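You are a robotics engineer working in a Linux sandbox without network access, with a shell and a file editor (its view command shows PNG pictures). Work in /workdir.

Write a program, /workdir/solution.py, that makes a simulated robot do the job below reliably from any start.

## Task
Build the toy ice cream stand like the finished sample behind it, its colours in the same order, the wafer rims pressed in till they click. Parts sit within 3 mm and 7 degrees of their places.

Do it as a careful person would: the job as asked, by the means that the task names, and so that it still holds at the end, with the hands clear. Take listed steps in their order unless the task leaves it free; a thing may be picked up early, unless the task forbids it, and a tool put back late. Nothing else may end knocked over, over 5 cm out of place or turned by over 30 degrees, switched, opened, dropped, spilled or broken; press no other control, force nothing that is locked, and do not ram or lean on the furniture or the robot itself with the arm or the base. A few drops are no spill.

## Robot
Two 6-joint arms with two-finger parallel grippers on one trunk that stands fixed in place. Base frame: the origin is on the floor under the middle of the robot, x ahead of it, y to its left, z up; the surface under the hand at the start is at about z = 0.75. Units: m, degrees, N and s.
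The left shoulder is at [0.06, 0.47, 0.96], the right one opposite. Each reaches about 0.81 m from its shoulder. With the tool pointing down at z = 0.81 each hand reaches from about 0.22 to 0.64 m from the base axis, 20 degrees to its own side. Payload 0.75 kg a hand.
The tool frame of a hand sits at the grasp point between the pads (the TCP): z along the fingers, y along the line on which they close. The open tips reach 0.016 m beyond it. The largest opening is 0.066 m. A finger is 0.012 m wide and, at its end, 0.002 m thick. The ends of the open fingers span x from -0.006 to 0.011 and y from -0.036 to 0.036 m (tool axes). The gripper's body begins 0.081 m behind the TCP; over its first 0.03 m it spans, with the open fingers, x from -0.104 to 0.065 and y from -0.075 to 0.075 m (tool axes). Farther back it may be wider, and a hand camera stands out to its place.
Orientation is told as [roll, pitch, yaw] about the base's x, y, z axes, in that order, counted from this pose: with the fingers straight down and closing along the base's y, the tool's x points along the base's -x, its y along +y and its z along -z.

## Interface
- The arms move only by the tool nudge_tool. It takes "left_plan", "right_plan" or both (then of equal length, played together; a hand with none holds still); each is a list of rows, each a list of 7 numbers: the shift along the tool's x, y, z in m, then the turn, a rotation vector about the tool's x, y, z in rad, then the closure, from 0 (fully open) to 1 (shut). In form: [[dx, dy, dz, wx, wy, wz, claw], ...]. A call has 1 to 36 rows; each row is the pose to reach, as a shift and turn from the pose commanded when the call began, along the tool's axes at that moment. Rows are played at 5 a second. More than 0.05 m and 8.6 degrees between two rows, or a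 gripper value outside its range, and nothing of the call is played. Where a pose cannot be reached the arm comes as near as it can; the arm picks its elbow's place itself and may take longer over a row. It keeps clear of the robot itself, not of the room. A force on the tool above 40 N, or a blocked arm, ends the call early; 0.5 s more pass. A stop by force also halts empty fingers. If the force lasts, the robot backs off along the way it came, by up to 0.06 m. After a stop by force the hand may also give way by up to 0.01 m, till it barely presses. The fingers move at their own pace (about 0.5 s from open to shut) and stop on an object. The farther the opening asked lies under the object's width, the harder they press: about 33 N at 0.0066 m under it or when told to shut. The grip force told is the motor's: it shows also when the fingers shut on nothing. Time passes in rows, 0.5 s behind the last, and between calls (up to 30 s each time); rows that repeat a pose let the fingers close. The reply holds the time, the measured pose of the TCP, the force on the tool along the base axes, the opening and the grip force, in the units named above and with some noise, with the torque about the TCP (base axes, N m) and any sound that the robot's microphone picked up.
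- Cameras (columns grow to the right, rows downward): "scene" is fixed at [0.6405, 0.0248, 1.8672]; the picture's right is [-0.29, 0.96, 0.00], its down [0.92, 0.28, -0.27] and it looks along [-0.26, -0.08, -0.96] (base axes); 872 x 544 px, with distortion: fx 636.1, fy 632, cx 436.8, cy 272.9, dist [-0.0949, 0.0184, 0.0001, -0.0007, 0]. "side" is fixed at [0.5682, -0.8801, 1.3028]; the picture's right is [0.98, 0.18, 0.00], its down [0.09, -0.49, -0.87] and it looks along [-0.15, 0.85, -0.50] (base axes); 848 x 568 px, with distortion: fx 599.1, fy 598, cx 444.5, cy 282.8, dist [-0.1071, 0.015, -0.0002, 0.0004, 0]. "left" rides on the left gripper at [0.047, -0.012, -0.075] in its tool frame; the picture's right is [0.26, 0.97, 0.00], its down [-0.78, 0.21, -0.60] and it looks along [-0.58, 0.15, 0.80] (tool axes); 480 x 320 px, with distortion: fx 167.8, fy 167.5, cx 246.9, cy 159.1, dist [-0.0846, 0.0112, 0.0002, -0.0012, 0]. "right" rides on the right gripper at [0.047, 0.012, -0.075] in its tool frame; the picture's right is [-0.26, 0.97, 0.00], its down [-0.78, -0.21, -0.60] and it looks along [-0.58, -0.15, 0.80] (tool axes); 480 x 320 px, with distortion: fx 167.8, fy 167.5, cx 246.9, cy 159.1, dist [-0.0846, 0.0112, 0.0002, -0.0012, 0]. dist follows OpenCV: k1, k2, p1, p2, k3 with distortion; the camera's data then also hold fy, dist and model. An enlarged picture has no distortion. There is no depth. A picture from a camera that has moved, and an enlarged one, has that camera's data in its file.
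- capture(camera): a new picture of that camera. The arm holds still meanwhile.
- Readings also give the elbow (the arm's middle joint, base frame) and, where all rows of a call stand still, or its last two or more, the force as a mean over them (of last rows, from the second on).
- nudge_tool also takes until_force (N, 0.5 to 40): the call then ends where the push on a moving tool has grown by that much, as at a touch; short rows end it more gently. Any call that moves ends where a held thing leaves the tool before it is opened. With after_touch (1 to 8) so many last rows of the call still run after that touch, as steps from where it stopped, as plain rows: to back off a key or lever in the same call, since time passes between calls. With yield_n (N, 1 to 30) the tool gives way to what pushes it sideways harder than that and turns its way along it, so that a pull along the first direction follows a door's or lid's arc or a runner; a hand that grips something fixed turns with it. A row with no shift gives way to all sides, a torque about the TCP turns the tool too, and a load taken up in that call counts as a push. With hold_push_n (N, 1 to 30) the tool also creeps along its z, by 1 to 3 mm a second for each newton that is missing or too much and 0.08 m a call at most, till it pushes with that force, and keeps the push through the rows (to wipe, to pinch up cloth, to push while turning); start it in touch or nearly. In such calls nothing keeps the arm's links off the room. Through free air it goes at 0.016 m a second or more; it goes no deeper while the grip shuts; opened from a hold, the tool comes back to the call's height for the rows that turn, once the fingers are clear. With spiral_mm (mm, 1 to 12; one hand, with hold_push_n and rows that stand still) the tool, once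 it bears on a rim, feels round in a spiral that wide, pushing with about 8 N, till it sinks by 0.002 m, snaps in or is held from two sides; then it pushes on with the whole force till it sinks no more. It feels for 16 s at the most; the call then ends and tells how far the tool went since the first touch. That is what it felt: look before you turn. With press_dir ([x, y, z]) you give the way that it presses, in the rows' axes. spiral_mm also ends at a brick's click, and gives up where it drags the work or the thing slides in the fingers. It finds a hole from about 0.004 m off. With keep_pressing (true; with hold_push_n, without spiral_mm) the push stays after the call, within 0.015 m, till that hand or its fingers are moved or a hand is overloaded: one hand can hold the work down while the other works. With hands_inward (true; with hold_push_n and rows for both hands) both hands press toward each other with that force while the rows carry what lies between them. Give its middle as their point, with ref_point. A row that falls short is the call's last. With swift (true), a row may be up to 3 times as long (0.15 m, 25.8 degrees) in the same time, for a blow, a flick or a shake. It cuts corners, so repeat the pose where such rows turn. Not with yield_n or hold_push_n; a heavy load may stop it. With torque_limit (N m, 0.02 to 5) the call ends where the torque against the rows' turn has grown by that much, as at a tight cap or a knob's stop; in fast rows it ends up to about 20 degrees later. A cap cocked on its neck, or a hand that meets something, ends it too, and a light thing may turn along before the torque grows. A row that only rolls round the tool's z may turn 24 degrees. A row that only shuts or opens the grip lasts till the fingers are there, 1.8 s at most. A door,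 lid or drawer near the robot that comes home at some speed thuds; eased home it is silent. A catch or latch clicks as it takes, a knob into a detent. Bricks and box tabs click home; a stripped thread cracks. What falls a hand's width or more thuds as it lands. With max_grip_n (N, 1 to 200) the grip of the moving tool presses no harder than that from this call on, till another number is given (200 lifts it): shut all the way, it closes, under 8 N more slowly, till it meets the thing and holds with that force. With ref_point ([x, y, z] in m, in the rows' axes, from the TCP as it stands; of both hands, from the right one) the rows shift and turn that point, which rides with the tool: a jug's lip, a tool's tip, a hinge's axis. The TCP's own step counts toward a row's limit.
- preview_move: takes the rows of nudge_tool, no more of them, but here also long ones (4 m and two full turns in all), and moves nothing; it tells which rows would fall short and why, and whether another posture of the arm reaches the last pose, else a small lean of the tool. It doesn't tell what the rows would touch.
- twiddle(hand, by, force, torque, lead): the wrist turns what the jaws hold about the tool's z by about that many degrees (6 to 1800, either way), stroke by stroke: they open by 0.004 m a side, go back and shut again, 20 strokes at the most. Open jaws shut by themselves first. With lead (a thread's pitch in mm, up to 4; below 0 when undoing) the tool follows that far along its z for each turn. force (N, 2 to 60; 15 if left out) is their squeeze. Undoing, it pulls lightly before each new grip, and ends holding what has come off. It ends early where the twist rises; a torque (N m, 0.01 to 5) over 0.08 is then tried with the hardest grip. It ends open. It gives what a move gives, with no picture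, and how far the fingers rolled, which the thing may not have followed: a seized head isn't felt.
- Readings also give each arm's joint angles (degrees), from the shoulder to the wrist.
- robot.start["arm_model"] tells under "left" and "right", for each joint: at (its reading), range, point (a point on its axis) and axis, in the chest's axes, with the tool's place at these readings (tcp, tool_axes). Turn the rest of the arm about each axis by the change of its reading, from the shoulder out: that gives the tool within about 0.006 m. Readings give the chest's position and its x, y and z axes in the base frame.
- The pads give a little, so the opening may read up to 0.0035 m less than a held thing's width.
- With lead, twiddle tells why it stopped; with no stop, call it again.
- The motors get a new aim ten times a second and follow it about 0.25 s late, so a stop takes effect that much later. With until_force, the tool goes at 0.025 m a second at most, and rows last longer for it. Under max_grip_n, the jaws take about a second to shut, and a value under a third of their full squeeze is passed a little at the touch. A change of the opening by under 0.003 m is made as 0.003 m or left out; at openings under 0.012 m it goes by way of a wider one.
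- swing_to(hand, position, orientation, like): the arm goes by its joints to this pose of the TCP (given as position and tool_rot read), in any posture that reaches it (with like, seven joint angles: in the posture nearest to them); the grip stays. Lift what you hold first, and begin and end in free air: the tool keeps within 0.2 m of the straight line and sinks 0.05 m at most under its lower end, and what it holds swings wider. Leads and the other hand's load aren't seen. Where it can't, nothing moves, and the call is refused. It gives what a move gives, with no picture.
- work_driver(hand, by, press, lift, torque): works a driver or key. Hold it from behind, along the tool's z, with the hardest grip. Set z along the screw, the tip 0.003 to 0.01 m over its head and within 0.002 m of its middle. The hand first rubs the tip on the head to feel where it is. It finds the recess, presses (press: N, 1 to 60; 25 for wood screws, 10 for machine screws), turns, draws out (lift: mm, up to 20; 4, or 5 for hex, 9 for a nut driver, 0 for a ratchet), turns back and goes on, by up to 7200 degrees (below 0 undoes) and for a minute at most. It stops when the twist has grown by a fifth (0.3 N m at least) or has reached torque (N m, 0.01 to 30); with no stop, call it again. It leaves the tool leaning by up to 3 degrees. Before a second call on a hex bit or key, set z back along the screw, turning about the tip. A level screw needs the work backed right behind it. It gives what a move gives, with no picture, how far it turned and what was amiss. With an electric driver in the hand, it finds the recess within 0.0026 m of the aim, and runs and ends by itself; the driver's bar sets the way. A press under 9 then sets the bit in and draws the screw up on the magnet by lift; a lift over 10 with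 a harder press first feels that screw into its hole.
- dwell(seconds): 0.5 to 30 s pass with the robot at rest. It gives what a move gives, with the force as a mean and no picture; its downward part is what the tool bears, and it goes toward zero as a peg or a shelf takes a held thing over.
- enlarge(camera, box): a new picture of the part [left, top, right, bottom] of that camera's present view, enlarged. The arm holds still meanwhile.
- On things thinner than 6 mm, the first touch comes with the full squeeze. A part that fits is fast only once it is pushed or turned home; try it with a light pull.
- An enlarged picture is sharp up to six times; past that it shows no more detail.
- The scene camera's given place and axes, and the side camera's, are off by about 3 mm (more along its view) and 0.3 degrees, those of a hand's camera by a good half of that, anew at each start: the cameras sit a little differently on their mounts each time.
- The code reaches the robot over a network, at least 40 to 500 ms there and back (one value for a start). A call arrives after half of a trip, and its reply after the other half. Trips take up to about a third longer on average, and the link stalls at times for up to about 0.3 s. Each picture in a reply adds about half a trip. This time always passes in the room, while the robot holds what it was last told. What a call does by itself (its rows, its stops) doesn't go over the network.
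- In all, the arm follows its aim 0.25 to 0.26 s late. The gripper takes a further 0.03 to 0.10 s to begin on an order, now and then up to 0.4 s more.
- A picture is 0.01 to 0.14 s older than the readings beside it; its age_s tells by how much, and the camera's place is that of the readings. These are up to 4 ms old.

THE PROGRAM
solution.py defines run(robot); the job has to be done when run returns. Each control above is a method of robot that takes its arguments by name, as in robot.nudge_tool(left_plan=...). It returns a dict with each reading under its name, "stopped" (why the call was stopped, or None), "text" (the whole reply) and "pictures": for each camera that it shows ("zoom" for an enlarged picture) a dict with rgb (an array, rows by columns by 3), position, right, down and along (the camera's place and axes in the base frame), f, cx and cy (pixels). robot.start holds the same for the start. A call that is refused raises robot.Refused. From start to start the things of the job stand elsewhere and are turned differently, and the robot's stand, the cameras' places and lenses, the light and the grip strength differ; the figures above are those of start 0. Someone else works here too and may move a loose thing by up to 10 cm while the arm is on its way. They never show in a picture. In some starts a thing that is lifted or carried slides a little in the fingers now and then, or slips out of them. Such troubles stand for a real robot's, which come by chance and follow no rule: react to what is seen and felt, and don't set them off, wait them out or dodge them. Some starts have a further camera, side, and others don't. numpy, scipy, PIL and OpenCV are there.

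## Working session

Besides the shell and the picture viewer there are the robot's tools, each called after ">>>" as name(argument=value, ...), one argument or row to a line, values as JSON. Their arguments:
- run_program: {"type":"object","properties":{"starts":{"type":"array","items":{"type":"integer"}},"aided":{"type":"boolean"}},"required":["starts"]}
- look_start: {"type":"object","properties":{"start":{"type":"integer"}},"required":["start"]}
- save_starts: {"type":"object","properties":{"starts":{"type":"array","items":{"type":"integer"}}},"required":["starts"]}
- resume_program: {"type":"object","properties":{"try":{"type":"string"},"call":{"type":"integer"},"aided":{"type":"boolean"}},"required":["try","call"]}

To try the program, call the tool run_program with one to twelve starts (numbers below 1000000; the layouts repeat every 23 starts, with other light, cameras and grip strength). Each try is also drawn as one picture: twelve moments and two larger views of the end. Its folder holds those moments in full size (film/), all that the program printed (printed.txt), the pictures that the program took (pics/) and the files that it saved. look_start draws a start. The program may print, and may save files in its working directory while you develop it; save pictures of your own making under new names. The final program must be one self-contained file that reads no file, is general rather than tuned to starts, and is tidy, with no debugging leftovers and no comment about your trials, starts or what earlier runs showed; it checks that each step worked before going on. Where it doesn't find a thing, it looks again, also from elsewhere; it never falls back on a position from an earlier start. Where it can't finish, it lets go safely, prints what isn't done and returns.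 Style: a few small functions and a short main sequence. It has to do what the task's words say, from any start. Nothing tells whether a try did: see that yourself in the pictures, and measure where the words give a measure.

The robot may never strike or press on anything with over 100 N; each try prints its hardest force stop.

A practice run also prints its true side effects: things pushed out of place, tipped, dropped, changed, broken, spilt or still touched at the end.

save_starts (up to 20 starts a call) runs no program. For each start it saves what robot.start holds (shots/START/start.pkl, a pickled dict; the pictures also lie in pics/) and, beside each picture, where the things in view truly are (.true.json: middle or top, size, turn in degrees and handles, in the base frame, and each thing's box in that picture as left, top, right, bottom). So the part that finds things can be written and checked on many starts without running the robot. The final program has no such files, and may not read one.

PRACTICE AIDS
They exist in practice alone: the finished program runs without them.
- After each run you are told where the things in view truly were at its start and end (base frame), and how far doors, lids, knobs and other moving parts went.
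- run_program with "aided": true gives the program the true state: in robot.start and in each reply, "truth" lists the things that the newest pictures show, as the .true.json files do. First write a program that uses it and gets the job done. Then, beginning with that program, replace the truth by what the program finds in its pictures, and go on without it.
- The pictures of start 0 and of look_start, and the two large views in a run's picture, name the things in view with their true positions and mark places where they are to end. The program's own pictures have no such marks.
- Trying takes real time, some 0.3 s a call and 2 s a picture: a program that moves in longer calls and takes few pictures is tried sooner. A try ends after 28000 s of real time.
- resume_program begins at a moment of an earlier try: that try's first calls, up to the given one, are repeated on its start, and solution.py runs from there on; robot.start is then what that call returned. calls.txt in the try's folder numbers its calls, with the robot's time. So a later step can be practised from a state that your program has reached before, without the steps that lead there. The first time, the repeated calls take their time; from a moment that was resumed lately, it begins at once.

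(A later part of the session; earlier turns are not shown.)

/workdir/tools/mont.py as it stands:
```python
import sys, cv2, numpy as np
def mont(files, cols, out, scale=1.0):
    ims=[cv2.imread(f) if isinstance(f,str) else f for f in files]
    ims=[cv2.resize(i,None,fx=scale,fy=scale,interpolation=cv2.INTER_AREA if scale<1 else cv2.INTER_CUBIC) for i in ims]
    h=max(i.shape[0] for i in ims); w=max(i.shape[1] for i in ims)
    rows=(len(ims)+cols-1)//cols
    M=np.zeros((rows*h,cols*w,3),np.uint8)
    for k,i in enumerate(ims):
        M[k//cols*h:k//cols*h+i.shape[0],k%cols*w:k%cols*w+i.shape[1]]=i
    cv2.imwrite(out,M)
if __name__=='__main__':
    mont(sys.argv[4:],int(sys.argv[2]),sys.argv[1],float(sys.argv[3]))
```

View /workdir/v/a.png

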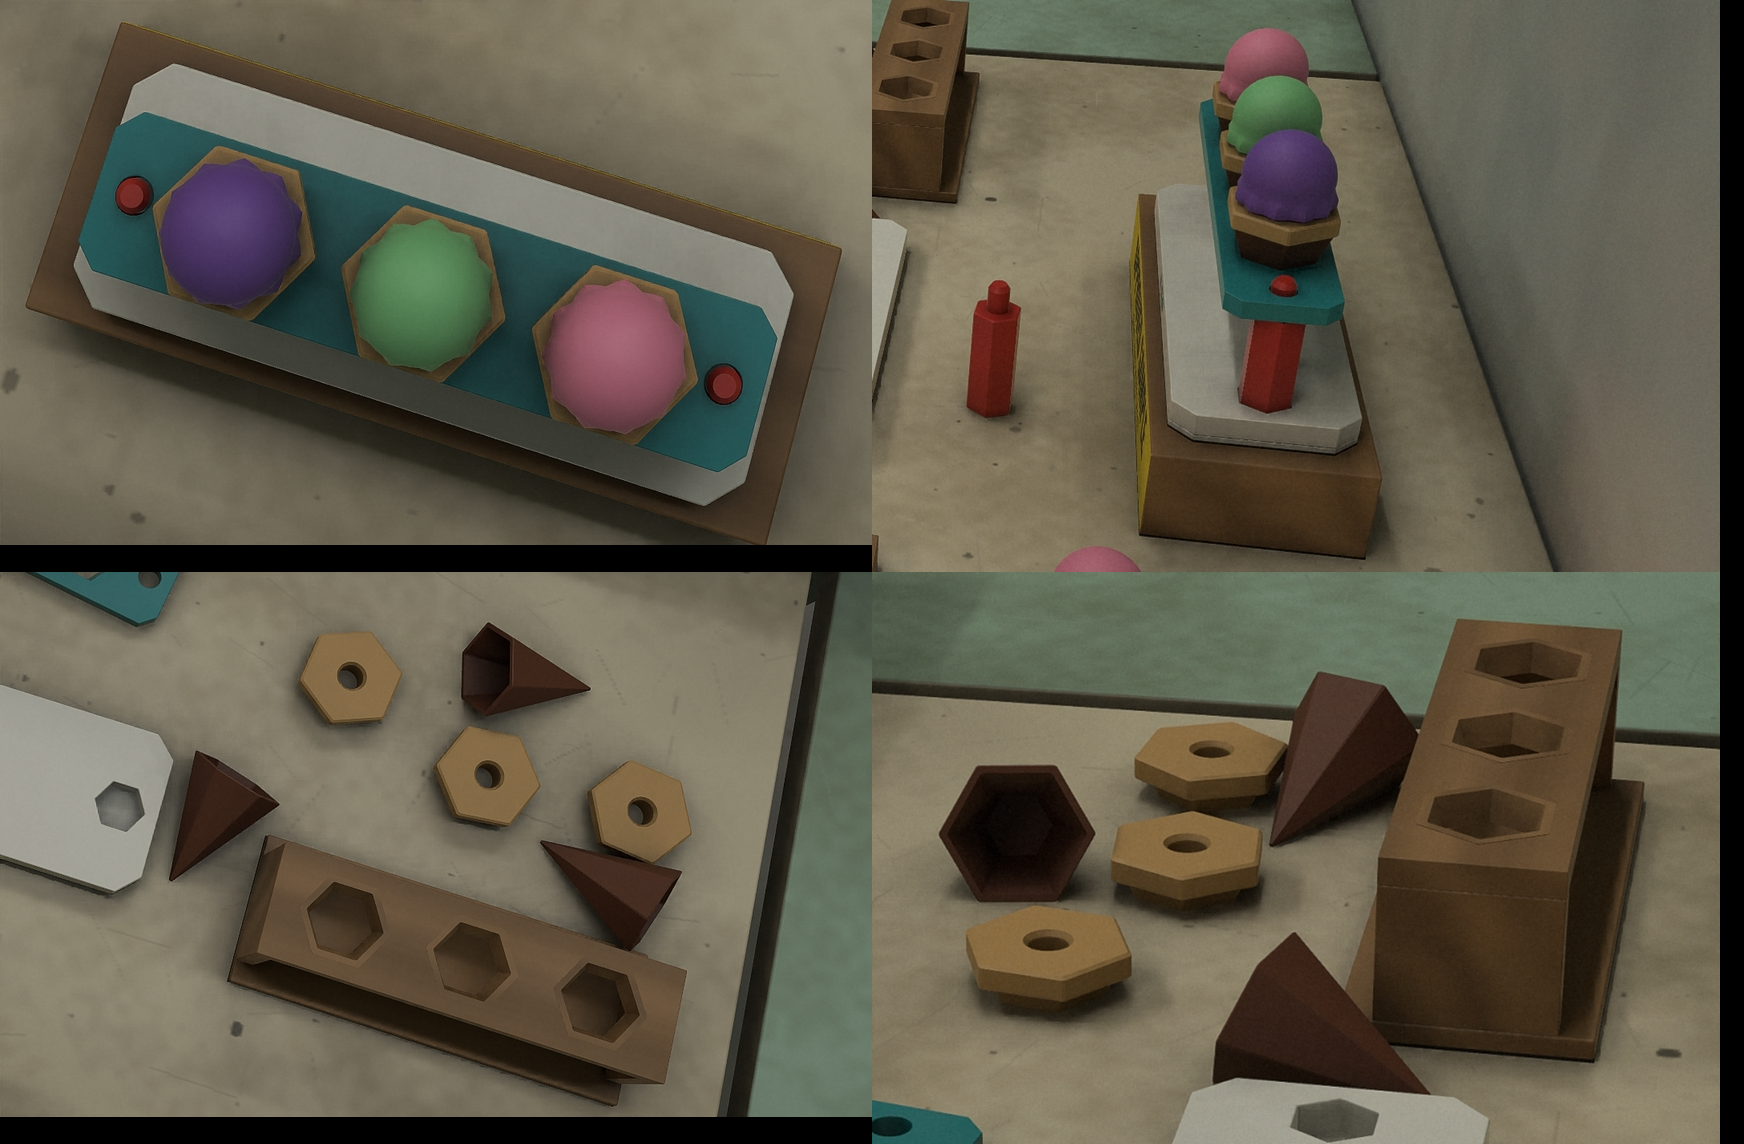

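View /workdir/v/b.png

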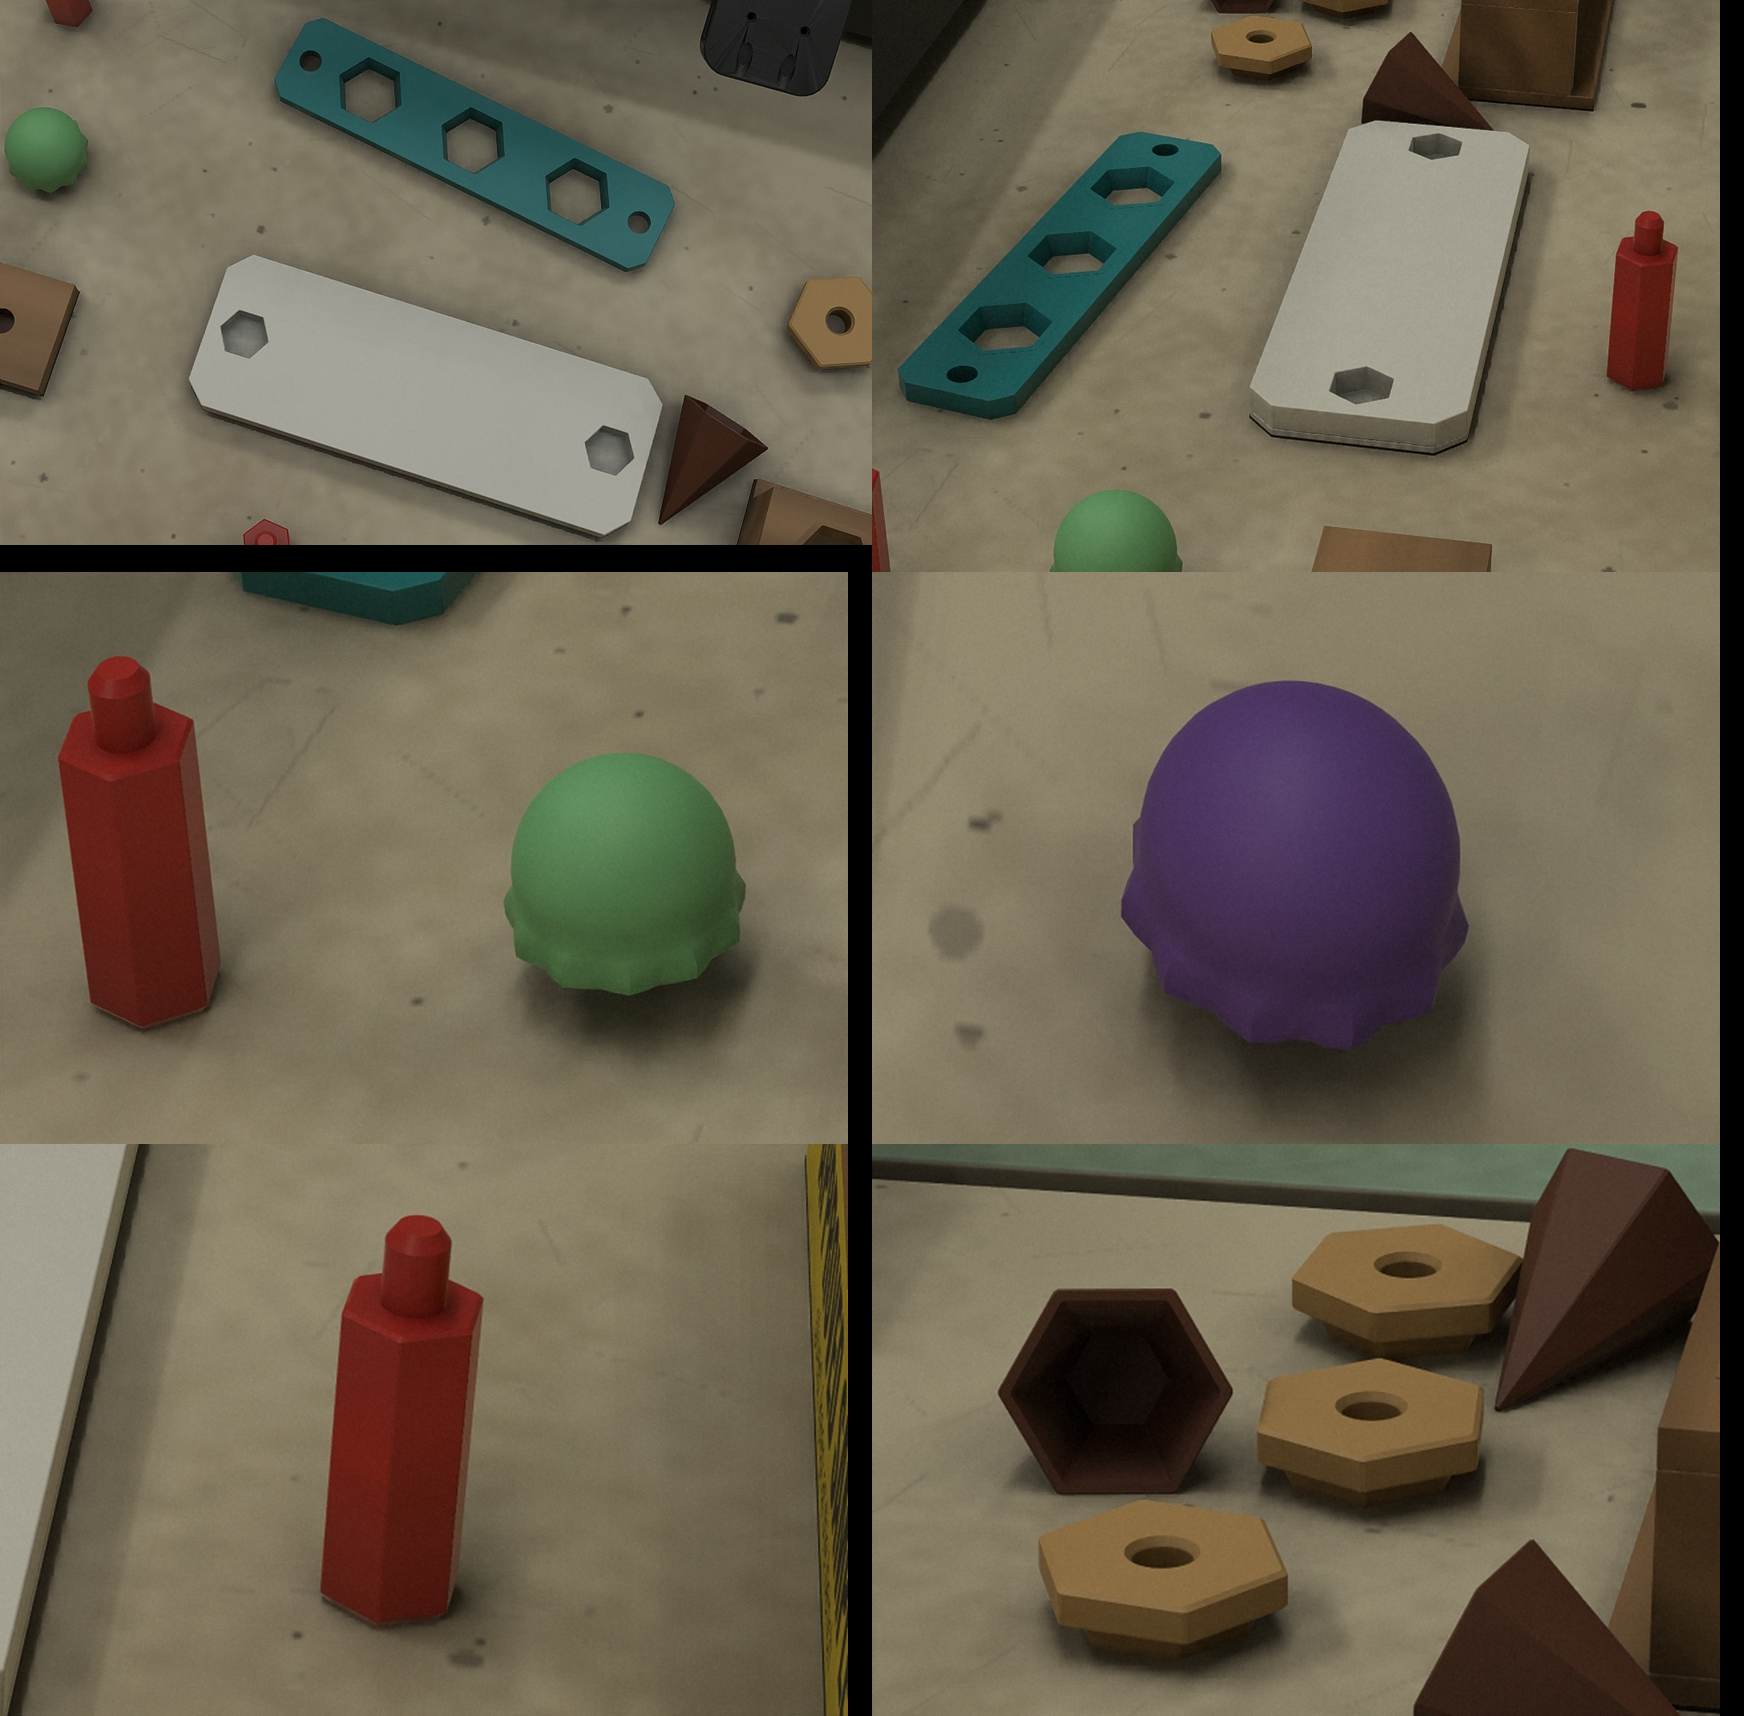

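```bash
cd /workdir; python3 - <<'E'
import pickle, numpy as np
np.set_printoptions(precision=4,suppress=True,linewidth=160)
for s in list(range(0,40,3)):
    d=pickle.load(open(f'shots/{s}/start.pkl','rb'))
    for h in ['left','right']:
        m=d['arm_model'][h]; P=np.array(m['point']); A=np.array(m['axis']); q=m['at']; tcp=np.array(m['tcp'])
        u=P[3]-P[1]; f=P[5]-P[3]; t=tcp-P[5]
        az=np.degrees(np.arctan2(f[1],f[0]))
        el1=np.degrees(np.arctan2(u[2],np.dot(u[:2],f[:2])/np.linalg.norm(f[:2]))); el2=np.degrees(np.arctan2(f[2],np.hypot(*f[:2])))
        p=np.degrees(np.arccos(np.dot(f,t)/np.linalg.norm(f)/np.linalg.norm(t)))
        print(s,h,d['chest position'],P[1],np.array([np.linalg.norm(u),np.linalg.norm(f),np.linalg.norm(t)]),np.array([abs(az)-abs(q[0]),el1+q[1],el2-el1+q[3],p-q[5]]), np.array(m['tool_axes'])@t)
    c=d['pictures']
    print('    ',[(k,v['rgb'].shape[:2],v['f'],v['cx'],v['cy'],v['dist'][0]) for k,v in c.items()], c['side']['position'])
    for h in ['left','right']:
        from scipy.spatial.transform import Rotation as Ro
        R=Ro.from_euler('xyz',d[h+'_tool_rot'],degrees=True).as_matrix()@np.diag([-1,1,-1.])
        p=c[h]; print('      ',h,R.T@(p['position']-d[h+'_position']),R.T@p['right'],R.T@p['along'])
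E
```

```text
0 left [-0.0, -0.0002, 0.9599] [0.06 0.47 0.  ] [0.3059 0.3    0.1997] [-0.0102 78.7745 11.2223 -0.0185] [ 0.0001 -0.      0.1998]
0 right [-0.0, -0.0002, 0.9599] [ 0.06 -0.47  0.  ] [0.3059 0.3    0.1997] [-0.006  78.7724 11.2281 -0.022 ] [0.0001 0.0001 0.1998]
     [('scene', (544, 872), 636.1, 436.8, 272.9, np.float64(-0.0949)), ('right', (320, 480), 167.8, 246.9, 159.1, np.float64(-0.0846)), ('left', (320, 480), 167.8, 246.9, 159.1, np.float64(-0.0846)), ('side', (568, 848), 599.1, 444.5, 282.8, np.float64(-0.1071))] [ 0.5682 -0.8801  1.3028]
       left [ 0.0467 -0.0129 -0.075 ] [ 0.2551  0.9669 -0.001 ] [-0.5766  0.1529  0.8026]
       right [ 0.0479  0.012  -0.0757] [-0.2559  0.9668 -0.0015] [-0.5767 -0.1515  0.8028]
3 left [-0.0, -0.0, 0.9598] [0.06 0.47 0.  ] [0.3059 0.3    0.1997] [-0.0115 78.773  11.2219 -0.0286] [ 0.0001 -0.      0.1998]
3 right [-0.0, -0.0, 0.9598] [ 0.06 -0.47  0.  ] [0.3059 0.3    0.1997] [ 0.0041 78.7647 11.2366 -0.0182] [0.0001 0.     0.1998]
     [('scene', (544, 872), 675.6, 436.8, 272.9, np.float64(-0.0949)), ('right', (320, 480), 167.8, 246.9, 159.1, np.float64(-0.0846)), ('left', (320, 480), 167.8, 246.9, 159.1, np.float64(-0.0846)), ('side', (568, 848), 652.3, 444.5, 282.8, np.float64(-0.1071))] [0.5003 0.8983 1.2182]
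       left [ 0.047  -0.0132 -0.0748] [0.256  0.9666 0.0014] [-0.5775  0.1518  0.8021]
       right [ 0.0479  0.0127 -0.0755] [-0.2564  0.9666  0.001 ] [-0.5767 -0.1539  0.8023]
6 left [-0.0, 0.0001, 0.9601] [0.06 0.47 0.  ] [0.3058 0.3001 0.1997] [ 0.0004 78.7843 11.2236  0.0025] [0.0001 0.     0.1997]
6 right [-0.0, 0.0001, 0.9601] [ 0.06 -0.47  0.  ] [0.3059 0.2999 0.1997] [ 0.0008 78.7646 11.2327 -0.0273] [0.0001 0.0001 0.1998]
     [('scene', (544, 872), 523.7, 436.8, 272.9, np.float64(-0.0949)), ('right', (320, 480), 167.8, 246.9, 159.1, np.float64(-0.0846)), ('left', (320, 480), 167.8, 246.9, 159.1, np.float64(-0.0846)), ('side', (568, 848), 651.5, 444.5, 282.8, np.float64(-0.1071))] [ 0.6549 -0.7473  1.2442]
       left [ 0.0477 -0.0123 -0.0749] [0.2567 0.9665 0.0004] [-0.5767  0.1528  0.8026]
       right [ 0.0466  0.0128 -0.0756] [-0.2566  0.9666  0.0011] [-0.5765 -0.1539  0.8025]
9 left [-0.0001, 0.0002, 0.96] [0.06 0.47 0.  ] [0.3058 0.3    0.1998] [-0.0021 78.7786 11.2315 -0.0021] [ 0.0001 -0.      0.1997]
9 right [-0.0001, 0.0002, 0.96] [ 0.06 -0.47  0.  ] [0.3059 0.3    0.1998] [ 0.003  78.7811 11.2109 -0.0292] [0.0001 0.     0.1998]
     [('scene', (544, 872), 630.0, 436.8, 272.9, np.float64(-0.0949)), ('right', (320, 480), 167.8, 246.9, 159.1, np.float64(-0.0846)), ('left', (320, 480), 167.8, 246.9, 159.1, np.float64(-0.0846)), ('side', (568, 848), 725.3, 444.5, 282.8, np.float64(-0.1071))] [0.6321 0.8905 1.2151]
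       left [ 0.0467 -0.0128 -0.075 ] [ 0.2553  0.9668 -0.0006] [-0.5763  0.1526  0.8029]
       right [ 0.0478  0.0123 -0.0756] [-0.2568  0.9665  0.0007] [-0.5756 -0.1535  0.8033]
12 left [0.0, 0.0, 0.96] [0.06 0.47 0.  ] [0.3058 0.3    0.1997] [-0.0084 78.7613 11.2406 -0.0137] [ 0.0001 -0.0001  0.1997]
12 right [0.0, 0.0, 0.96] [ 0.06 -0.47  0.  ] [0.3058 0.3    0.1997] [-0.0047 78.7622 11.2347  0.0176] [ 0.0002 -0.0001  0.1996]
     [('scene', (544, 872), 587.6, 436.8, 272.9, np.float64(-0.0949)), ('right', (320, 480), 167.8, 246.9, 159.1, np.float64(-0.0846)), ('left', (320, 480), 167.8, 246.9, 159.1, np.float64(-0.0846)), ('side', (568, 848), 686.5, 444.5, 282.8, np.float64(-0.1071))] [ 0.4815 -0.7707  1.21  ]
       left [ 0.0469 -0.0119 -0.0747] [0.2547 0.967  0.0013] [-0.5774  0.151   0.8023]
       right [ 0.0473  0.0114 -0.0756] [-0.2579  0.9662 -0.0001] [-0.5773 -0.1539  0.8019]
15 left [-0.0003, 0.0, 0.9599] [0.06 0.47 0.  ] [0.3059 0.3    0.1997] [-0.0031 78.7788 11.2245 -0.0187] [0.0001 0.     0.1998]
15 right [-0.0003, 0.0, 0.9599] [ 0.06 -0.47  0.  ] [0.3059 0.3001 0.1997] [ 0.0045 78.7855 11.2037 -0.0219] [0.0001 0.     0.1997]
     [('scene', (544, 872), 675.6, 436.8, 272.9, np.float64(-0.0949)), ('right', (320, 480), 167.8, 246.9, 159.1, np.float64(-0.0846)), ('left', (320, 480), 167.8, 246.9, 159.1, np.float64(-0.0846)), ('side', (568, 848), 725.3, 444.5, 282.8, np.float64(-0.1071))] [ 0.2689 -0.844   1.1803]
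       left [ 0.0469 -0.0119 -0.0749] [ 0.256   0.9667 -0.0021] [-0.5773  0.1545  0.8017]
       right [ 0.0468  0.0118 -0.0756] [-0.2547  0.9671 -0.0014] [-0.5777 -0.151   0.8022]
18 left [-0.0, 0.0001, 0.96] [0.06 0.47 0.  ] [0.3058 0.3001 0.1998] [ 0.0005 78.7791 11.2271 -0.0033] [0.0001 0.0001 0.1998]
18 right [-0.0, 0.0001, 0.96] [ 0.06 -0.47  0.  ] [0.3058 0.3    0.1998] [ 0.0012 78.7729 11.2256 -0.0009] [ 0.0002 -0.      0.1997]
     [('scene', (544, 872), 675.6, 436.8, 272.9, np.float64(-0.0949)), ('right', (320, 480), 167.8, 246.9, 159.1, np.float64(-0.0846)), ('left', (320, 480), 167.8, 246.9, 159.1, np.float64(-0.0846)), ('side', (568, 848), 681.4, 444.5, 282.8, np.float64(-0.1071))] [ 0.7343 -0.6754  1.2379]
       left [ 0.047  -0.0122 -0.0748] [0.2564 0.9666 0.0005] [-0.5784  0.1531  0.8013]
       right [ 0.047   0.0116 -0.0752] [-0.2562  0.9666 -0.0006] [-0.5781 -0.1528  0.8014]
21 left [-0.0002, -0.0001, 0.96] [0.06 0.47 0.  ] [0.3058 0.3    0.1998] [-0.003  78.771  11.2437 -0.0127] [ 0.0001 -0.0001  0.1997]
21 right [-0.0002, -0.0001, 0.96] [ 0.06 -0.47  0.  ] [0.3058 0.3    0.1997] [ 0.0012 78.7738 11.218  -0.0069] [ 0.0001 -0.      0.1997]
     [('scene', (544, 872), 572.6, 436.8, 272.9, np.float64(-0.0949)), ('right', (320, 480), 167.8, 246.9, 159.1, np.float64(-0.0846)), ('left', (320, 480), 167.8, 246.9, 159.1, np.float64(-0.0846)), ('side', (568, 848), 696.4, 444.5, 282.8, np.float64(-0.1071))] [0.615  0.9054 1.0687]
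       left [ 0.0475 -0.0121 -0.0748] [0.2569 0.9664 0.0007] [-0.576   0.1525  0.803 ]
       right [ 0.0462  0.0124 -0.0755] [-0.2555  0.9669  0.0008] [-0.5766 -0.1531  0.8025]
24 left [-0.0001, -0.0001, 0.96] [0.06 0.47 0.  ] [0.3059 0.3001 0.1997] [ 0.0042 78.7775 11.2113 -0.0136] [0.0001 0.0001 0.1998]
24 right [-0.0001, -0.0001, 0.96] [ 0.06 -0.47  0.  ] [0.3058 0.3    0.1997] [-0.0058 78.7797 11.2217 -0.0033] [ 0.0001 -0.      0.1997]
     [('scene', (544, 872), 475.8, 436.8, 272.9, np.float64(-0.0949)), ('right', (320, 480), 167.8, 246.9, 159.1, np.float64(-0.0846)), ('left', (320, 480), 167.8, 246.9, 159.1, np.float64(-0.0846)), ('side', (568, 848), 659.1, 444.5, 282.8, np.float64(-0.1071))] [0.4312 0.9023 1.1537]
       left [ 0.0477 -0.0128 -0.0748] [0.2558 0.9667 0.0008] [-0.5774  0.1521  0.8021]
       right [ 0.0469  0.0135 -0.0755] [-0.2556  0.9668  0.0018] [-0.577  -0.1541  0.802 ]
27 left [0.0001, -0.0001, 0.96] [0.06 0.47 0.  ] [0.3059 0.2999 0.1997] [-0.0035 78.7754 11.2421 -0.0072] [ 0.     -0.      0.1997]
27 right [0.0001, -0.0001, 0.96] [ 0.06 -0.47  0.  ] [0.3059 0.3    0.1997] [-0.0019 78.7768 11.208  -0.0452] [0.0001 0.0001 0.1997]
     [('scene', (544, 872), 437.4, 436.8, 272.9, np.float64(-0.0949)), ('right', (320, 480), 167.8, 246.9, 159.1, np.float64(-0.0846)), ('left', (320, 480), 167.8, 246.9, 159.1, np.float64(-0.0846)), ('side', (568, 848), 725.3, 444.5, 282.8, np.float64(-0.1071))] [ 0.7687 -0.7944  1.1242]
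       left [ 0.0472 -0.0119 -0.0749] [ 0.2553  0.9669 -0.0006] [-0.5765  0.1526  0.8027]
       right [ 0.0467  0.012  -0.0754] [-0.2566  0.9665 -0.0005] [-0.5769 -0.1527  0.8025]
30 left [0.0001, -0.0002, 0.9599] [0.06 0.47 0.  ] [0.3059 0.3    0.1997] [-0.0002 78.7675 11.2434 -0.0098] [ 0.0001 -0.      0.1997]
30 right [0.0001, -0.0002, 0.9599] [ 0.06 -0.47  0.  ] [0.3059 0.3    0.1998] [-0.0097 78.7846 11.2109 -0.0172] [0.0001 0.     0.1998]
     [('scene', (544, 872), 549.4, 436.8, 272.9, np.float64(-0.0949)), ('right', (320, 480), 167.8, 246.9, 159.1, np.float64(-0.0846)), ('left', (320, 480), 167.8, 246.9, 159.1, np.float64(-0.0846)), ('side', (568, 848), 598.3, 444.5, 282.8, np.float64(-0.1071))] [0.4614 0.9268 1.3136]
       left [ 0.0466 -0.0127 -0.0748] [ 0.256   0.9666 -0.0003] [-0.5764  0.1529  0.8027]
       right [ 0.0478  0.0119 -0.0755] [-0.2556  0.9668  0.0009] [-0.5763 -0.1532  0.8027]
33 left [-0.0, 0.0001, 0.9599] [0.06 0.47 0.  ] [0.3058 0.3    0.1997] [-0.0028 78.7737 11.2245 -0.034 ] [ 0.0001 -0.      0.1997]
33 right [-0.0, 0.0001, 0.9599] [ 0.06 -0.47  0.  ] [0.3059 0.3    0.1997] [ 0.0049 78.7673 11.2238  0.0016] [ 0.0001 -0.0001  0.1997]
     [('scene', (544, 872), 645.5, 436.8, 272.9, np.float64(-0.0949)), ('right', (320, 480), 167.8, 246.9, 159.1, np.float64(-0.0846)), ('left', (320, 480), 167.8, 246.9, 159.1, np.float64(-0.0846)), ('side', (568, 848), 664.7, 444.5, 282.8, np.float64(-0.1071))] [0.4394 0.8871 1.2404]
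       left [ 0.0482 -0.0124 -0.0741] [0.2565 0.9665 0.0011] [-0.5755  0.1518  0.8036]
       right [ 0.0461  0.0129 -0.0755] [-0.2542  0.9672  0.0008] [-0.5762 -0.1521  0.803 ]
36 left [0.0, -0.0, 0.9599] [0.06 0.47 0.  ] [0.3058 0.2999 0.1997] [-0.0042 78.7698 11.2436 -0.0255] [ 0.0001 -0.0001  0.1997]
36 right [0.0, -0.0, 0.9599] [ 0.06 -0.47  0.  ] [0.3059 0.3    0.1998] [-0.0077 78.7743 11.2364 -0.012 ] [0.0001 0.     0.1997]
     [('scene', (544, 872), 589.2, 436.8, 272.9, np.float64(-0.0949)), ('right', (320, 480), 167.8, 246.9, 159.1, np.float64(-0.0846)), ('left', (320, 480), 167.8, 246.9, 159.1, np.float64(-0.0846)), ('side', (568, 848), 699.7, 444.5, 282.8, np.float64(-0.1071))] [0.3702 1.0313 1.1858]
       left [ 0.0475 -0.0134 -0.0747] [ 0.2578  0.9661 -0.0009] [-0.577   0.1547  0.802 ]
       right [ 0.0477  0.0131 -0.0756] [-0.2548  0.967  -0.0003] [-0.5772 -0.1519  0.8024]
39 left [-0.0, 0.0002, 0.9599] [0.06 0.47 0.  ] [0.3059 0.3    0.1997] [-0.0077 78.7668 11.2363  0.0014] [ 0.0002 -0.      0.1997]
39 right [-0.0, 0.0002, 0.9599] [ 0.06 -0.47  0.  ] [0.3059 0.3    0.1997] [ 0.0063 78.776  11.2138 -0.0268] [0.0001 0.0001 0.1998]
     [('scene', (544, 872), 675.6, 436.8, 272.9, np.float64(-0.0949)), ('right', (320, 480), 167.8, 246.9, 159.1, np.float64(-0.0846)), ('left', (320, 480), 167.8, 246.9, 159.1, np.float64(-0.0846)), ('side', (568, 848), 688.1, 444.5, 282.8, np.float64(-0.1071))] [0.6904 0.9201 1.2226]
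       left [ 0.0475 -0.0127 -0.0747] [ 0.2582  0.966  -0.0008] [-0.5776  0.155   0.8014]
       right [ 0.0473  0.0131 -0.0755] [-0.2555  0.9668 -0.0017] [-0.5778 -0.1513  0.8019]
```

```bash
cd /workdir; mkdir -p src; cat > src/kin0.py <<'E'
import numpy as np
from scipy.spatial.transform import Rotation as Rot
UPPER, FORE, HAND, BEND = 0.3058, 0.3, 0.19975, np.radians(78.775)
SIDE={'left':1,'right':-1}
DOWN=np.diag([-1.,1,-1])
H2T=np.array([[0,0,1.],[0,1,0],[-1,0,0]])
def rx(a): return Rot.from_rotvec(np.multiply.outer(a,[1,0,0])).as_matrix()
def ry(a): return Rot.from_rotvec(np.multiply.outer(a,[0,1,0])).as_matrix()
def rz(a): return Rot.from_rotvec(np.multiply.outer(a,[0,0,1])).as_matrix()
def pose(R,p):
    T=np.eye(4);T[:3,:3]=R;T[:3,3]=p;return T
def shoulder(h): return np.array([.06,.47*SIDE[h],.96])
def joints(r,h):
    q=np.radians(r[h+'_joint angles']); s=-SIDE[h]
    return np.array([s*q[0],q[1],q[3],s*q[4],q[5],s*q[6]])
def fk(h,q):
    A=rz(q[0]); e=shoulder(h)+A@ry(q[1]-BEND)[:,0]*UPPER
    F=A@ry(q[1]+q[2]-np.pi/2); w=e+F[:,0]*FORE
    H=F@rx(q[3])@ry(q[4])@rx(q[5])
    return pose(H@H2T,w+H[:,0]*HAND)
def ik(h,T,flip=False):
    w=T[:3,3]-HAND*T[:3,2]-shoulder(h)
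    az=np.arctan2(w[1],w[0]); d=np.linalg.norm(w)
    c=(d*d-UPPER**2-FORE**2)/(2*UPPER*FORE)
    if abs(c)>1: return None
    b=np.arccos(c); el1=np.arctan2(w[2],np.hypot(w[0],w[1]))+np.arctan2(FORE*np.sin(b),UPPER+FORE*c)
    q1=BEND-el1; q2=np.pi/2-q1-(el1-b)
    M=(rz(az)@ry(q1+q2-np.pi/2)).T@T[:3,:3]@H2T.T
    s=-1 if flip else 1
    p=s*np.arccos(np.clip(M[0,0],-1,1))
    return np.array([az,q1,q2,np.arctan2(s*M[1,0],-s*M[2,0]),p,np.arctan2(s*M[0,1],s*M[0,2])])
def read_pose(r,h):
    return pose(Rot.from_euler('xyz',r[h+'_tool_rot'],degrees=True).as_matrix()@DOWN,r[h+'_position'])
def tool(p,az,tilt,roll=0):
    "fingers lean by tilt toward azimuth az"
    return pose(rz(np.radians(az))@ry(-np.radians(tilt))@DOWN@rz(np.radians(roll)),p)
def row(T0,T,claw):
    D=np.linalg.inv(T0)@T
    return [*map(float,D[:3,3]),*map(float,Rot.from_matrix(D[:3,:3]).as_rotvec()),float(claw)]
def line(T0,T1,step=.03,turn=7):
    rv=Rot.from_matrix(T0[:3,:3].T@T1[:3,:3]).as_rotvec(); d=T1[:3,3]-T0[:3,3]
    n=int(max(1,np.ceil(np.linalg.norm(d)/step),np.ceil(np.degrees(np.linalg.norm(rv))/turn)))
    return [pose(T0[:3,:3]@Rot.from_rotvec(rv*k/n).as_matrix(),T0[:3,3]+d*k/n) for k in range(1,n+1)]
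class Arm:
    def __init__(s,robot,h):
        s.robot,s.h=robot,h; s.r=robot.start; s.cmd=pose(DOWN,np.array(s.r[h+'_position'])+[0,0,.006]); s.claw=0
    def play(s,Ts,**k):
        for i in range(0,len(Ts),36):
            s.r=s.robot.nudge_tool(**{s.h+'_plan':[row(s.cmd,T,s.claw) for T in Ts[i:i+36]]},**k)
            s.cmd=Ts[i:i+36][-1]
            if s.r['stopped']: print('STOP',s.r['stopped']); break
        return s.r
    def go(s,T,hold=1,**k): return s.play(line(s.cmd,T)+[T]*hold,**k)
    def goq(s,T,flip=False):
        q0=ik(s.h,s.cmd,joints(s.r,s.h)[4]<0); q1=ik(s.h,T,flip)
        n=2
        while True:
            Ts=[fk(s.h,q0+(q1-q0)*k/n) for k in range(n+1)]
            D=np.array([row(a,b,0) for a,b in zip(Ts,Ts[1:])])
            if np.linalg.norm(D[:,:3],axis=1).max()<.04 and np.linalg.norm(D[:,3:6],axis=1).max()<.14: break
            n+=1
        return s.play(Ts[1:]+[T])
E
cat > solution.py <<'E'
import sys; sys.path.insert(0,'/workdir/src')
from kin0 import *
import pickle
np.set_printoptions(precision=2,suppress=True,linewidth=160)
def run(robot):
    log=[]
    arms={h:Arm(robot,h) for h in SIDE}
    def park(h): arms[h].goq(tool([.3,.62*SIDE[h],1.05],30*SIDE[h],0))
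    for h in SIDE: park(h)
    sc=robot.capture(camera='scene')
    truth=sc['truth']; zooms=[]
    for t in truth:
        for cam in ['scene','side']:
            c=robot.start['pictures'][cam]; d=np.array(t['centre'])-c['position']; z=d@c['along']
            u,v=c['cx']+c['f']*(d@c['right'])/z,c['cy']+c['f']*(d@c['down'])/z
            w=max(45,max(t['size'])*.62*c['f']/z)
            try: zooms.append((t['name'],cam,robot.enlarge(camera=cam,box=[int(max(0,u-w)),int(max(0,v-w)),int(min(c['rgb'].shape[1],u+w)),int(min(c['rgb'].shape[0],v+w))])['pictures']['zoom']))
            except robot.Refused as e: print(e)
    rng=np.random.default_rng(1)
    for h in SIDE:
        a=arms[h]; s=SIDE[h]
        a.goq(tool([.35,.2*s,1.0],-40*s,10))
        n=0
        while n<24:
            p=np.array([rng.uniform(.3,.55),s*rng.uniform(-.05,.35),rng.uniform(.9,.96)])
            az=np.degrees(np.arctan2(*(p-shoulder(h))[1::-1]))+rng.uniform(-50,50)
            T=tool(p,az,rng.uniform(0,45),rng.uniform(-100,100))
            q=ik(h,T)
            if q is None or q[2]<25 or q[2]<np.radians(22) or q[4]<.3:
                if q is None or q[2]<np.radians(22) or q[4]<.3: continue
            n+=1
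            r=a.goq(T)
            M=read_pose(r,h)
            print(h,np.degrees(q),np.degrees(joints(r,h)-q),1000*(M[:3,3]-T[:3,3]),1000*(fk(h,joints(r,h))[:3,3]-M[:3,3]),r[h+'_contact_force'],r['clock'])
            pic=robot.capture(camera=h)['pictures'][h]
            log.append(dict(h=h,cmd=T,r={k:v for k,v in r.items() if k!='pictures'},pic=pic))
        print(robot.enlarge(camera=h,box=[120,80,360,240])['pictures']['zoom']['rgb'].shape)
        print(robot.enlarge(camera=h,box=[0,0,480,320])['pictures']['zoom']['rgb'].shape)
        a.goq(tool([.35,.2*s,1.05],-40*s,10))
        park(h)
    pickle.dump(dict(log=log,truth=truth,zooms=zooms,scene=sc['pictures']['scene']),open('data.pkl','wb'))
E
```

```text
(no output)
```

>>> run_program(
  starts=[0,3],
  aided=true,
)

```text
start 0: the program ran to its end; ended at 208 s after 141 calls; force stops 0; side effects: none; picture: runs/005_start0/film.png
truly, at the start (base frame, m): stand base middle [0.456, 0.017, 0.758], turned -91.0 degrees; cone deck middle [0.304, 0.002, 0.755], turned -100.0 degrees; stand pillar middle [0.29, -0.254, 0.79], turned -143.0 degrees; stand pillar middle [0.566, -0.04, 0.79], turned 23.0 degrees; wafer cone middle [0.455, 0.173, 0.762], turned -136.0 degrees; ice cream scoop middle [0.624, -0.232, 0.776], turned 83.0 degrees; wafer cone middle [0.317, 0.335, 0.762], turned -141.0 degrees; ice cream scoop middle [0.385, -0.234, 0.776], turned 8.0 degrees; wafer cone middle [0.417, 0.389, 0.762], turned -21.0 degrees; ice cream scoop middle [0.598, -0.411, 0.776], turned -85.0 degrees; wafer rim middle [0.376, 0.404, 0.758], turned -98.0 degrees; wafer rim middle [0.381, 0.318, 0.758], turned -85.0 degrees; wafer rim middle [0.348, 0.232, 0.758], turned -69.0 degrees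; wooden cone stand middle [0.491, 0.316, 0.783], turned -91.0 degrees; peg board middle [0.487, -0.3, 0.759], turned -90.0 degrees
truly, at the end (base frame, m): stand base middle [0.456, 0.017, 0.758], turned -91.0 degrees; cone deck middle [0.304, 0.002, 0.755], turned -100.0 degrees; stand pillar middle [0.29, -0.254, 0.79], turned -143.0 degrees; stand pillar middle [0.566, -0.04, 0.79], turned 23.0 degrees; wafer cone middle [0.455, 0.173, 0.762], turned -136.0 degrees; ice cream scoop middle [0.624, -0.232, 0.776], turned 83.0 degrees; wafer cone middle [0.317, 0.335, 0.762], turned -141.0 degrees; ice cream scoop middle [0.385, -0.234, 0.776], turned 8.0 degrees; wafer cone middle [0.417, 0.389, 0.762], turned -21.0 degrees; ice cream scoop middle [0.598, -0.411, 0.776], turned -85.0 degrees; wafer rim middle [0.376, 0.404, 0.758], turned -98.0 degrees; wafer rim middle [0.381, 0.318, 0.758], turned -85.0 degrees; wafer rim middle [0.348, 0.232, 0.758], turned -69.0 degrees; crocodile tail middle [0.274, -0.65, 0.77], turned -94.0 degrees; crocodile back middle [0.377, -0.64, 0.768], turned -88.0 degrees; end cap middle [0.408, 0.735, 0.76], turned -90.0 degrees
36.7
right [  46.2    11.04  106.63    6.49   51.14 -100.88] [ 0.2   1.36 -0.43 -0.29  0.96  0.18] [-2.39 -1.18 -8.94] [0.19 0.23 0.55] [4.0, 4.5, -1.8] 142.1
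right [60.23 22.46 90.2   2.02 47.11 86.08] [-0.43  0.14  1.1   0.48  0.39 -1.18] [-1.4  -6.97 -8.21] [ 0.02 -0.58  0.01] [-2.4, -5.5, -0.3] 147.7
right [  12.27   18.04   99.48   47.43   40.25 -171.76] [ 0.33  1.76 -0.48 -0.83  0.45  0.76] [ -1.24   2.42 -13.5 ] [-0.14 -0.16 -0.66] [6.5, 2.4, -0.8] 153.7
right [ 53.41  18.16  96.52   2.73  53.84 -59.42] [ 0.09  0.64  0.98 -0.33  0.06  0.02] [ -3.63  -5.29 -10.22] [-0.08 -0.   -0.27] [-1.7, -3.8, -0.8] 156.6
right [  54.21   28.31   75.94   10.58   50.08 -116.02] [-0.41  0.29  0.86  0.02  0.62  0.12] [-0.78 -6.51 -9.36] [ 0.45 -0.3   0.01] [-3.8, -5.8, -1.6] 159.2
right [ 35.38  17.54  95.82  -0.2   65.76 -72.03] [ 0.12  1.26  0.08 -0.    0.24 -0.47] [-2.77 -1.12 -9.58] [ 0.25  0.39 -0.13] [5.6, 3.2, -0.8] 162.2
right [  46.14   16.73   94.52   11.25   58.66 -143.32] [-0.24  1.37  0.78 -0.25  0.44  0.22] [ -3.01  -6.14 -14.89] [ 0.26 -0.35 -0.58] [-1.3, -0.8, -2.2] 165.4
right [  47.69   14.81   99.9    16.14   52.39 -135.01] [-0.49  1.49 -0.4  -0.24  0.91 -0.79] [  1.26  -3.71 -10.45] [ 0.52 -0.25  0.09] [4.7, 4.9, -1.3] 166.9
right [ 35.11  30.91  77.2  -17.09  57.64 -30.29] [ 0.29  0.59  0.3   0.19  0.76 -0.61] [-5.1  -0.47 -8.2 ] [-0.14  0.22  0.18] [-5.6, -4.2, -0.2] 170.9
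right [ 25.72  15.83 108.13  40.85  34.3   13.61] [ 0.18  1.57 -0.43 -0.75  1.1  -0.11] [ -3.44   0.65 -11.92] [-0.43  0.11 -0.12] [5.8, 3.4, -1.6] 174.9
right [ 31.72  25.58  82.99  -2.36  69.49 142.22] [-0.32  0.42  0.71  0.16  0.21 -0.52] [-3.28 -4.56 -7.12] [0.25 0.21 0.06] [-3.4, -2.6, 0.1] 179.1
right [ 18.78  15.63  96.36   1.43  65.37 -93.45] [ 0.42  1.57 -0.46  0.07  0.63 -0.15] [-1.93  2.46 -9.36] [-0.02  0.47 -0.04] [6.8, 3.1, 0.1] 185.9
right [ 44.13   6.76 108.64  -0.05  45.5   15.29] [-0.33  1.34 -0.54  0.45  1.2  -0.99] [-0.18 -2.17 -8.24] [-0.09  0.04  0.  ] [4.5, 4.0, -0.7] 189.3
right [ 39.33  42.57  47.37 -13.22  78.72  62.19] [ 0.17  0.23  1.03  0.22  0.28 -0.49] [-5.27 -0.57 -8.55] [ 0.37 -0.35 -0.16] [-8.0, -6.5, -1.3] 192.0
right [ 39.06  35.05  69.04  26.53  59.92 -45.63] [ 0.34  2.15 -0.24 -0.33  0.58  0.23] [ -3.88   0.01 -20.56] [-0.47  0.28 -0.22] [7.7, 7.0, -1.3] 196.0
right [ 73.22  27.67  90.65 -51.54  40.39 -18.5 ] [-0.22  1.63  0.15  0.54 -0.09 -0.8 ] [  0.18  -2.53 -16.88] [ 0.11 -0.68 -0.55] [2.1, 7.4, -2.3] 199.4
(320, 480, 3)
(320, 480, 3)

start 3: the program ran to its end; ended at 188 s after 141 calls; force stops 0; side effects: none; picture: runs/005_start3/film.png
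truly, at the start (base frame, m): stand base middle [0.541, 0.011, 0.758], turned -88.0 degrees; cone deck middle [0.385, 0.068, 0.755], turned -90.0 degrees; stand pillar middle [0.281, -0.047, 0.79], turned -171.0 degrees; stand pillar middle [0.448, -0.114, 0.79], turned -5.0 degrees; wafer cone middle [0.352, 0.369, 0.762], turned -105.0 degrees; ice cream scoop middle [0.649, -0.156, 0.776], turned 76.0 degrees; wafer cone middle [0.624, 0.252, 0.762], turned 173.0 degrees; ice cream scoop middle [0.431, -0.319, 0.776], turned -15.0 degrees; wafer cone middle [0.456, 0.145, 0.762], turned 11.0 degrees; ice cream scoop middle [0.345, -0.167, 0.776], turned -80.0 degrees; wafer rim middle [0.29, 0.41, 0.758], turned -125.0 degrees; wafer rim middle [0.433, 0.352, 0.758], turned -80.0 degrees; wafer rim middle [0.405, 0.243, 0.758], turned -67.0 degrees; peg board middle [0.537, -0.25, 0.759], turned -90.0 degrees; wooden cone stand middle [0.537, 0.35, 0.783], turned -90.0 degrees
truly, at the end (base frame, m): stand base middle [0.541, 0.011, 0.758], turned -88.0 degrees; cone deck middle [0.385, 0.068, 0.755], turned -90.0 degrees; stand pillar middle [0.281, -0.047, 0.79], turned -171.0 degrees; stand pillar middle [0.448, -0.114, 0.79], turned -5.0 degrees; wafer cone middle [0.352, 0.369, 0.762], turned -105.0 degrees; ice cream scoop middle [0.649, -0.156, 0.776], turned 76.0 degrees; wafer cone middle [0.624, 0.252, 0.762], turned 173.0 degrees; ice cream scoop middle [0.431, -0.319, 0.776], turned -15.0 degrees; wafer cone middle [0.456, 0.145, 0.762], turned 11.0 degrees; ice cream scoop middle [0.345, -0.167, 0.776], turned -80.0 degrees; wafer rim middle [0.29, 0.41, 0.758], turned -125.0 degrees; wafer rim middle [0.433, 0.352, 0.758], turned -80.0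 degrees; wafer rim middle [0.405, 0.243, 0.758], turned -67.0 degrees; crocodile tail middle [0.324, -0.6, 0.77], turned -94.0 degrees; crocodile back middle [0.427, -0.59, 0.768], turned -88.0 degrees; wheel axle middle [0.307, -0.79, 0.772], turned -86.0 degrees
22.1
right [  46.2    11.04  106.63    6.49   51.14 -100.88] [ 0.2   1.16 -0.33 -0.09  0.66 -0.02] [-2.19 -0.28 -7.74] [0.11 0.14 0.51] [4.1, 3.5, -1.3] 127.2
right [60.23 22.46 90.2   2.02 47.11 86.08] [-0.23  0.24  0.6  -0.02  0.49 -0.28] [-0.9  -5.37 -6.31] [0.2  0.   0.02] [-2.3, -5.1, -0.2] 132.6
right [  12.27   18.04   99.48   47.43   40.25 -171.76] [ 0.43  1.76 -0.68 -1.13  0.65  1.16] [ -1.64   3.52 -13.2 ] [ 0.14 -0.47 -0.26] [5.7, 1.0, -1.1] 138.3
right [ 53.41  18.16  96.52   2.73  53.84 -59.42] [-0.01  1.24  0.18 -0.33  0.66 -0.18] [ -1.63  -4.29 -11.42] [-0.37  0.05  0.03] [0.1, -1.1, -2.1] 141.0
right [  54.21   28.31   75.94   10.58   50.08 -116.02] [-0.41  0.69  0.06 -0.18  0.72  0.02] [ 1.42 -4.51 -8.06] [ 0.48 -0.09 -0.3 ] [-4.0, -5.7, -0.8] 143.3
right [ 35.38  17.54  95.82  -0.2   65.76 -72.03] [ 0.32  1.96 -0.92 -0.1   0.64 -0.37] [-0.47  2.58 -9.68] [ 0.14 -0.31 -0.48] [5.2, 4.3, -1.7] 145.8
right [  46.14   16.73   94.52   11.25   58.66 -143.32] [-0.24  1.57 -0.02 -0.35  0.74  0.32] [ -0.41  -4.54 -13.39] [-0.01  0.18  0.39] [-0.6, -0.7, -2.8] 148.7
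right [  47.69   14.81   99.9    16.14   52.39 -135.01] [-0.29  1.39 -0.2  -0.34  0.71 -0.69] [  1.06  -3.51 -10.25] [-0.53 -0.04 -0.36] [5.3, 3.0, -1.6] 150.0
right [ 35.11  30.91  77.2  -17.09  57.64 -30.29] [ 0.39  0.49  0.4   0.29  0.36 -0.51] [-5.2   1.43 -7.2 ] [-0.05  0.08 -0.26] [-6.4, -3.7, 0.8] 153.8
right [ 25.72  15.83 108.13  40.85  34.3   13.61] [ 0.38  1.67 -0.93 -0.85  1.    0.69] [ -2.14   3.05 -10.02] [ 0.19  0.11 -0.02] [4.7, 2.1, -1.2] 157.5
right [ 31.72  25.58  82.99  -2.36  69.49 142.22] [-0.22  0.42  0.31  0.26  0.31 -0.72] [-1.88 -2.96 -4.92] [-0.25  0.5  -0.16] [-4.9, -4.2, -0.2] 161.4
right [ 18.78  15.63  96.36   1.43  65.37 -93.45] [ 0.52  1.87 -0.96 -0.23  0.93  0.55] [-0.63  3.66 -8.96] [ 0.12 -0.44 -0.26] [4.9, 2.2, -1.3] 167.9
right [ 44.13   6.76 108.64  -0.05  45.5   15.29] [-0.33  1.44 -0.64  0.25  1.   -0.69] [ 0.82 -1.67 -8.24] [ 0.11 -0.02  0.03] [3.9, 4.6, -0.8] 171.0
right [ 39.33  42.57  47.37 -13.22  78.72  62.19] [ 0.27  0.43  0.43  0.32  0.58 -0.59] [-4.57  0.83 -7.95] [-0.36 -0.07  0.46] [-7.4, -6.2, -1.2] 173.5
right [ 39.06  35.05  69.04  26.53  59.92 -45.63] [ 0.44  2.25 -0.84 -0.53  0.78  0.73] [ -2.98   1.61 -18.56] [-0.41  0.25 -0.04] [6.7, 5.3, -0.5] 177.2
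right [ 73.22  27.67  90.65 -51.54  40.39 -18.5 ] [-0.02  1.63  0.05  0.44  0.31 -0.6 ] [ -0.42  -2.93 -16.48] [-0.25 -0.16 -0.31] [1.3, 6.1, -1.6] 180.3
(320, 480, 3)
(320, 480, 3)
```

```bash
cd /workdir; ls runs/005_start0/pics/*left.png | sed -n '2,10p' > /tmp/l; ls runs/005_start3/pics/*right.png | sed -n '2,4p' >> /tmp/l; python3 tools/mont.py v/a.png 3 1.2 $(cat /tmp/l)
```

```text
(no output)
```

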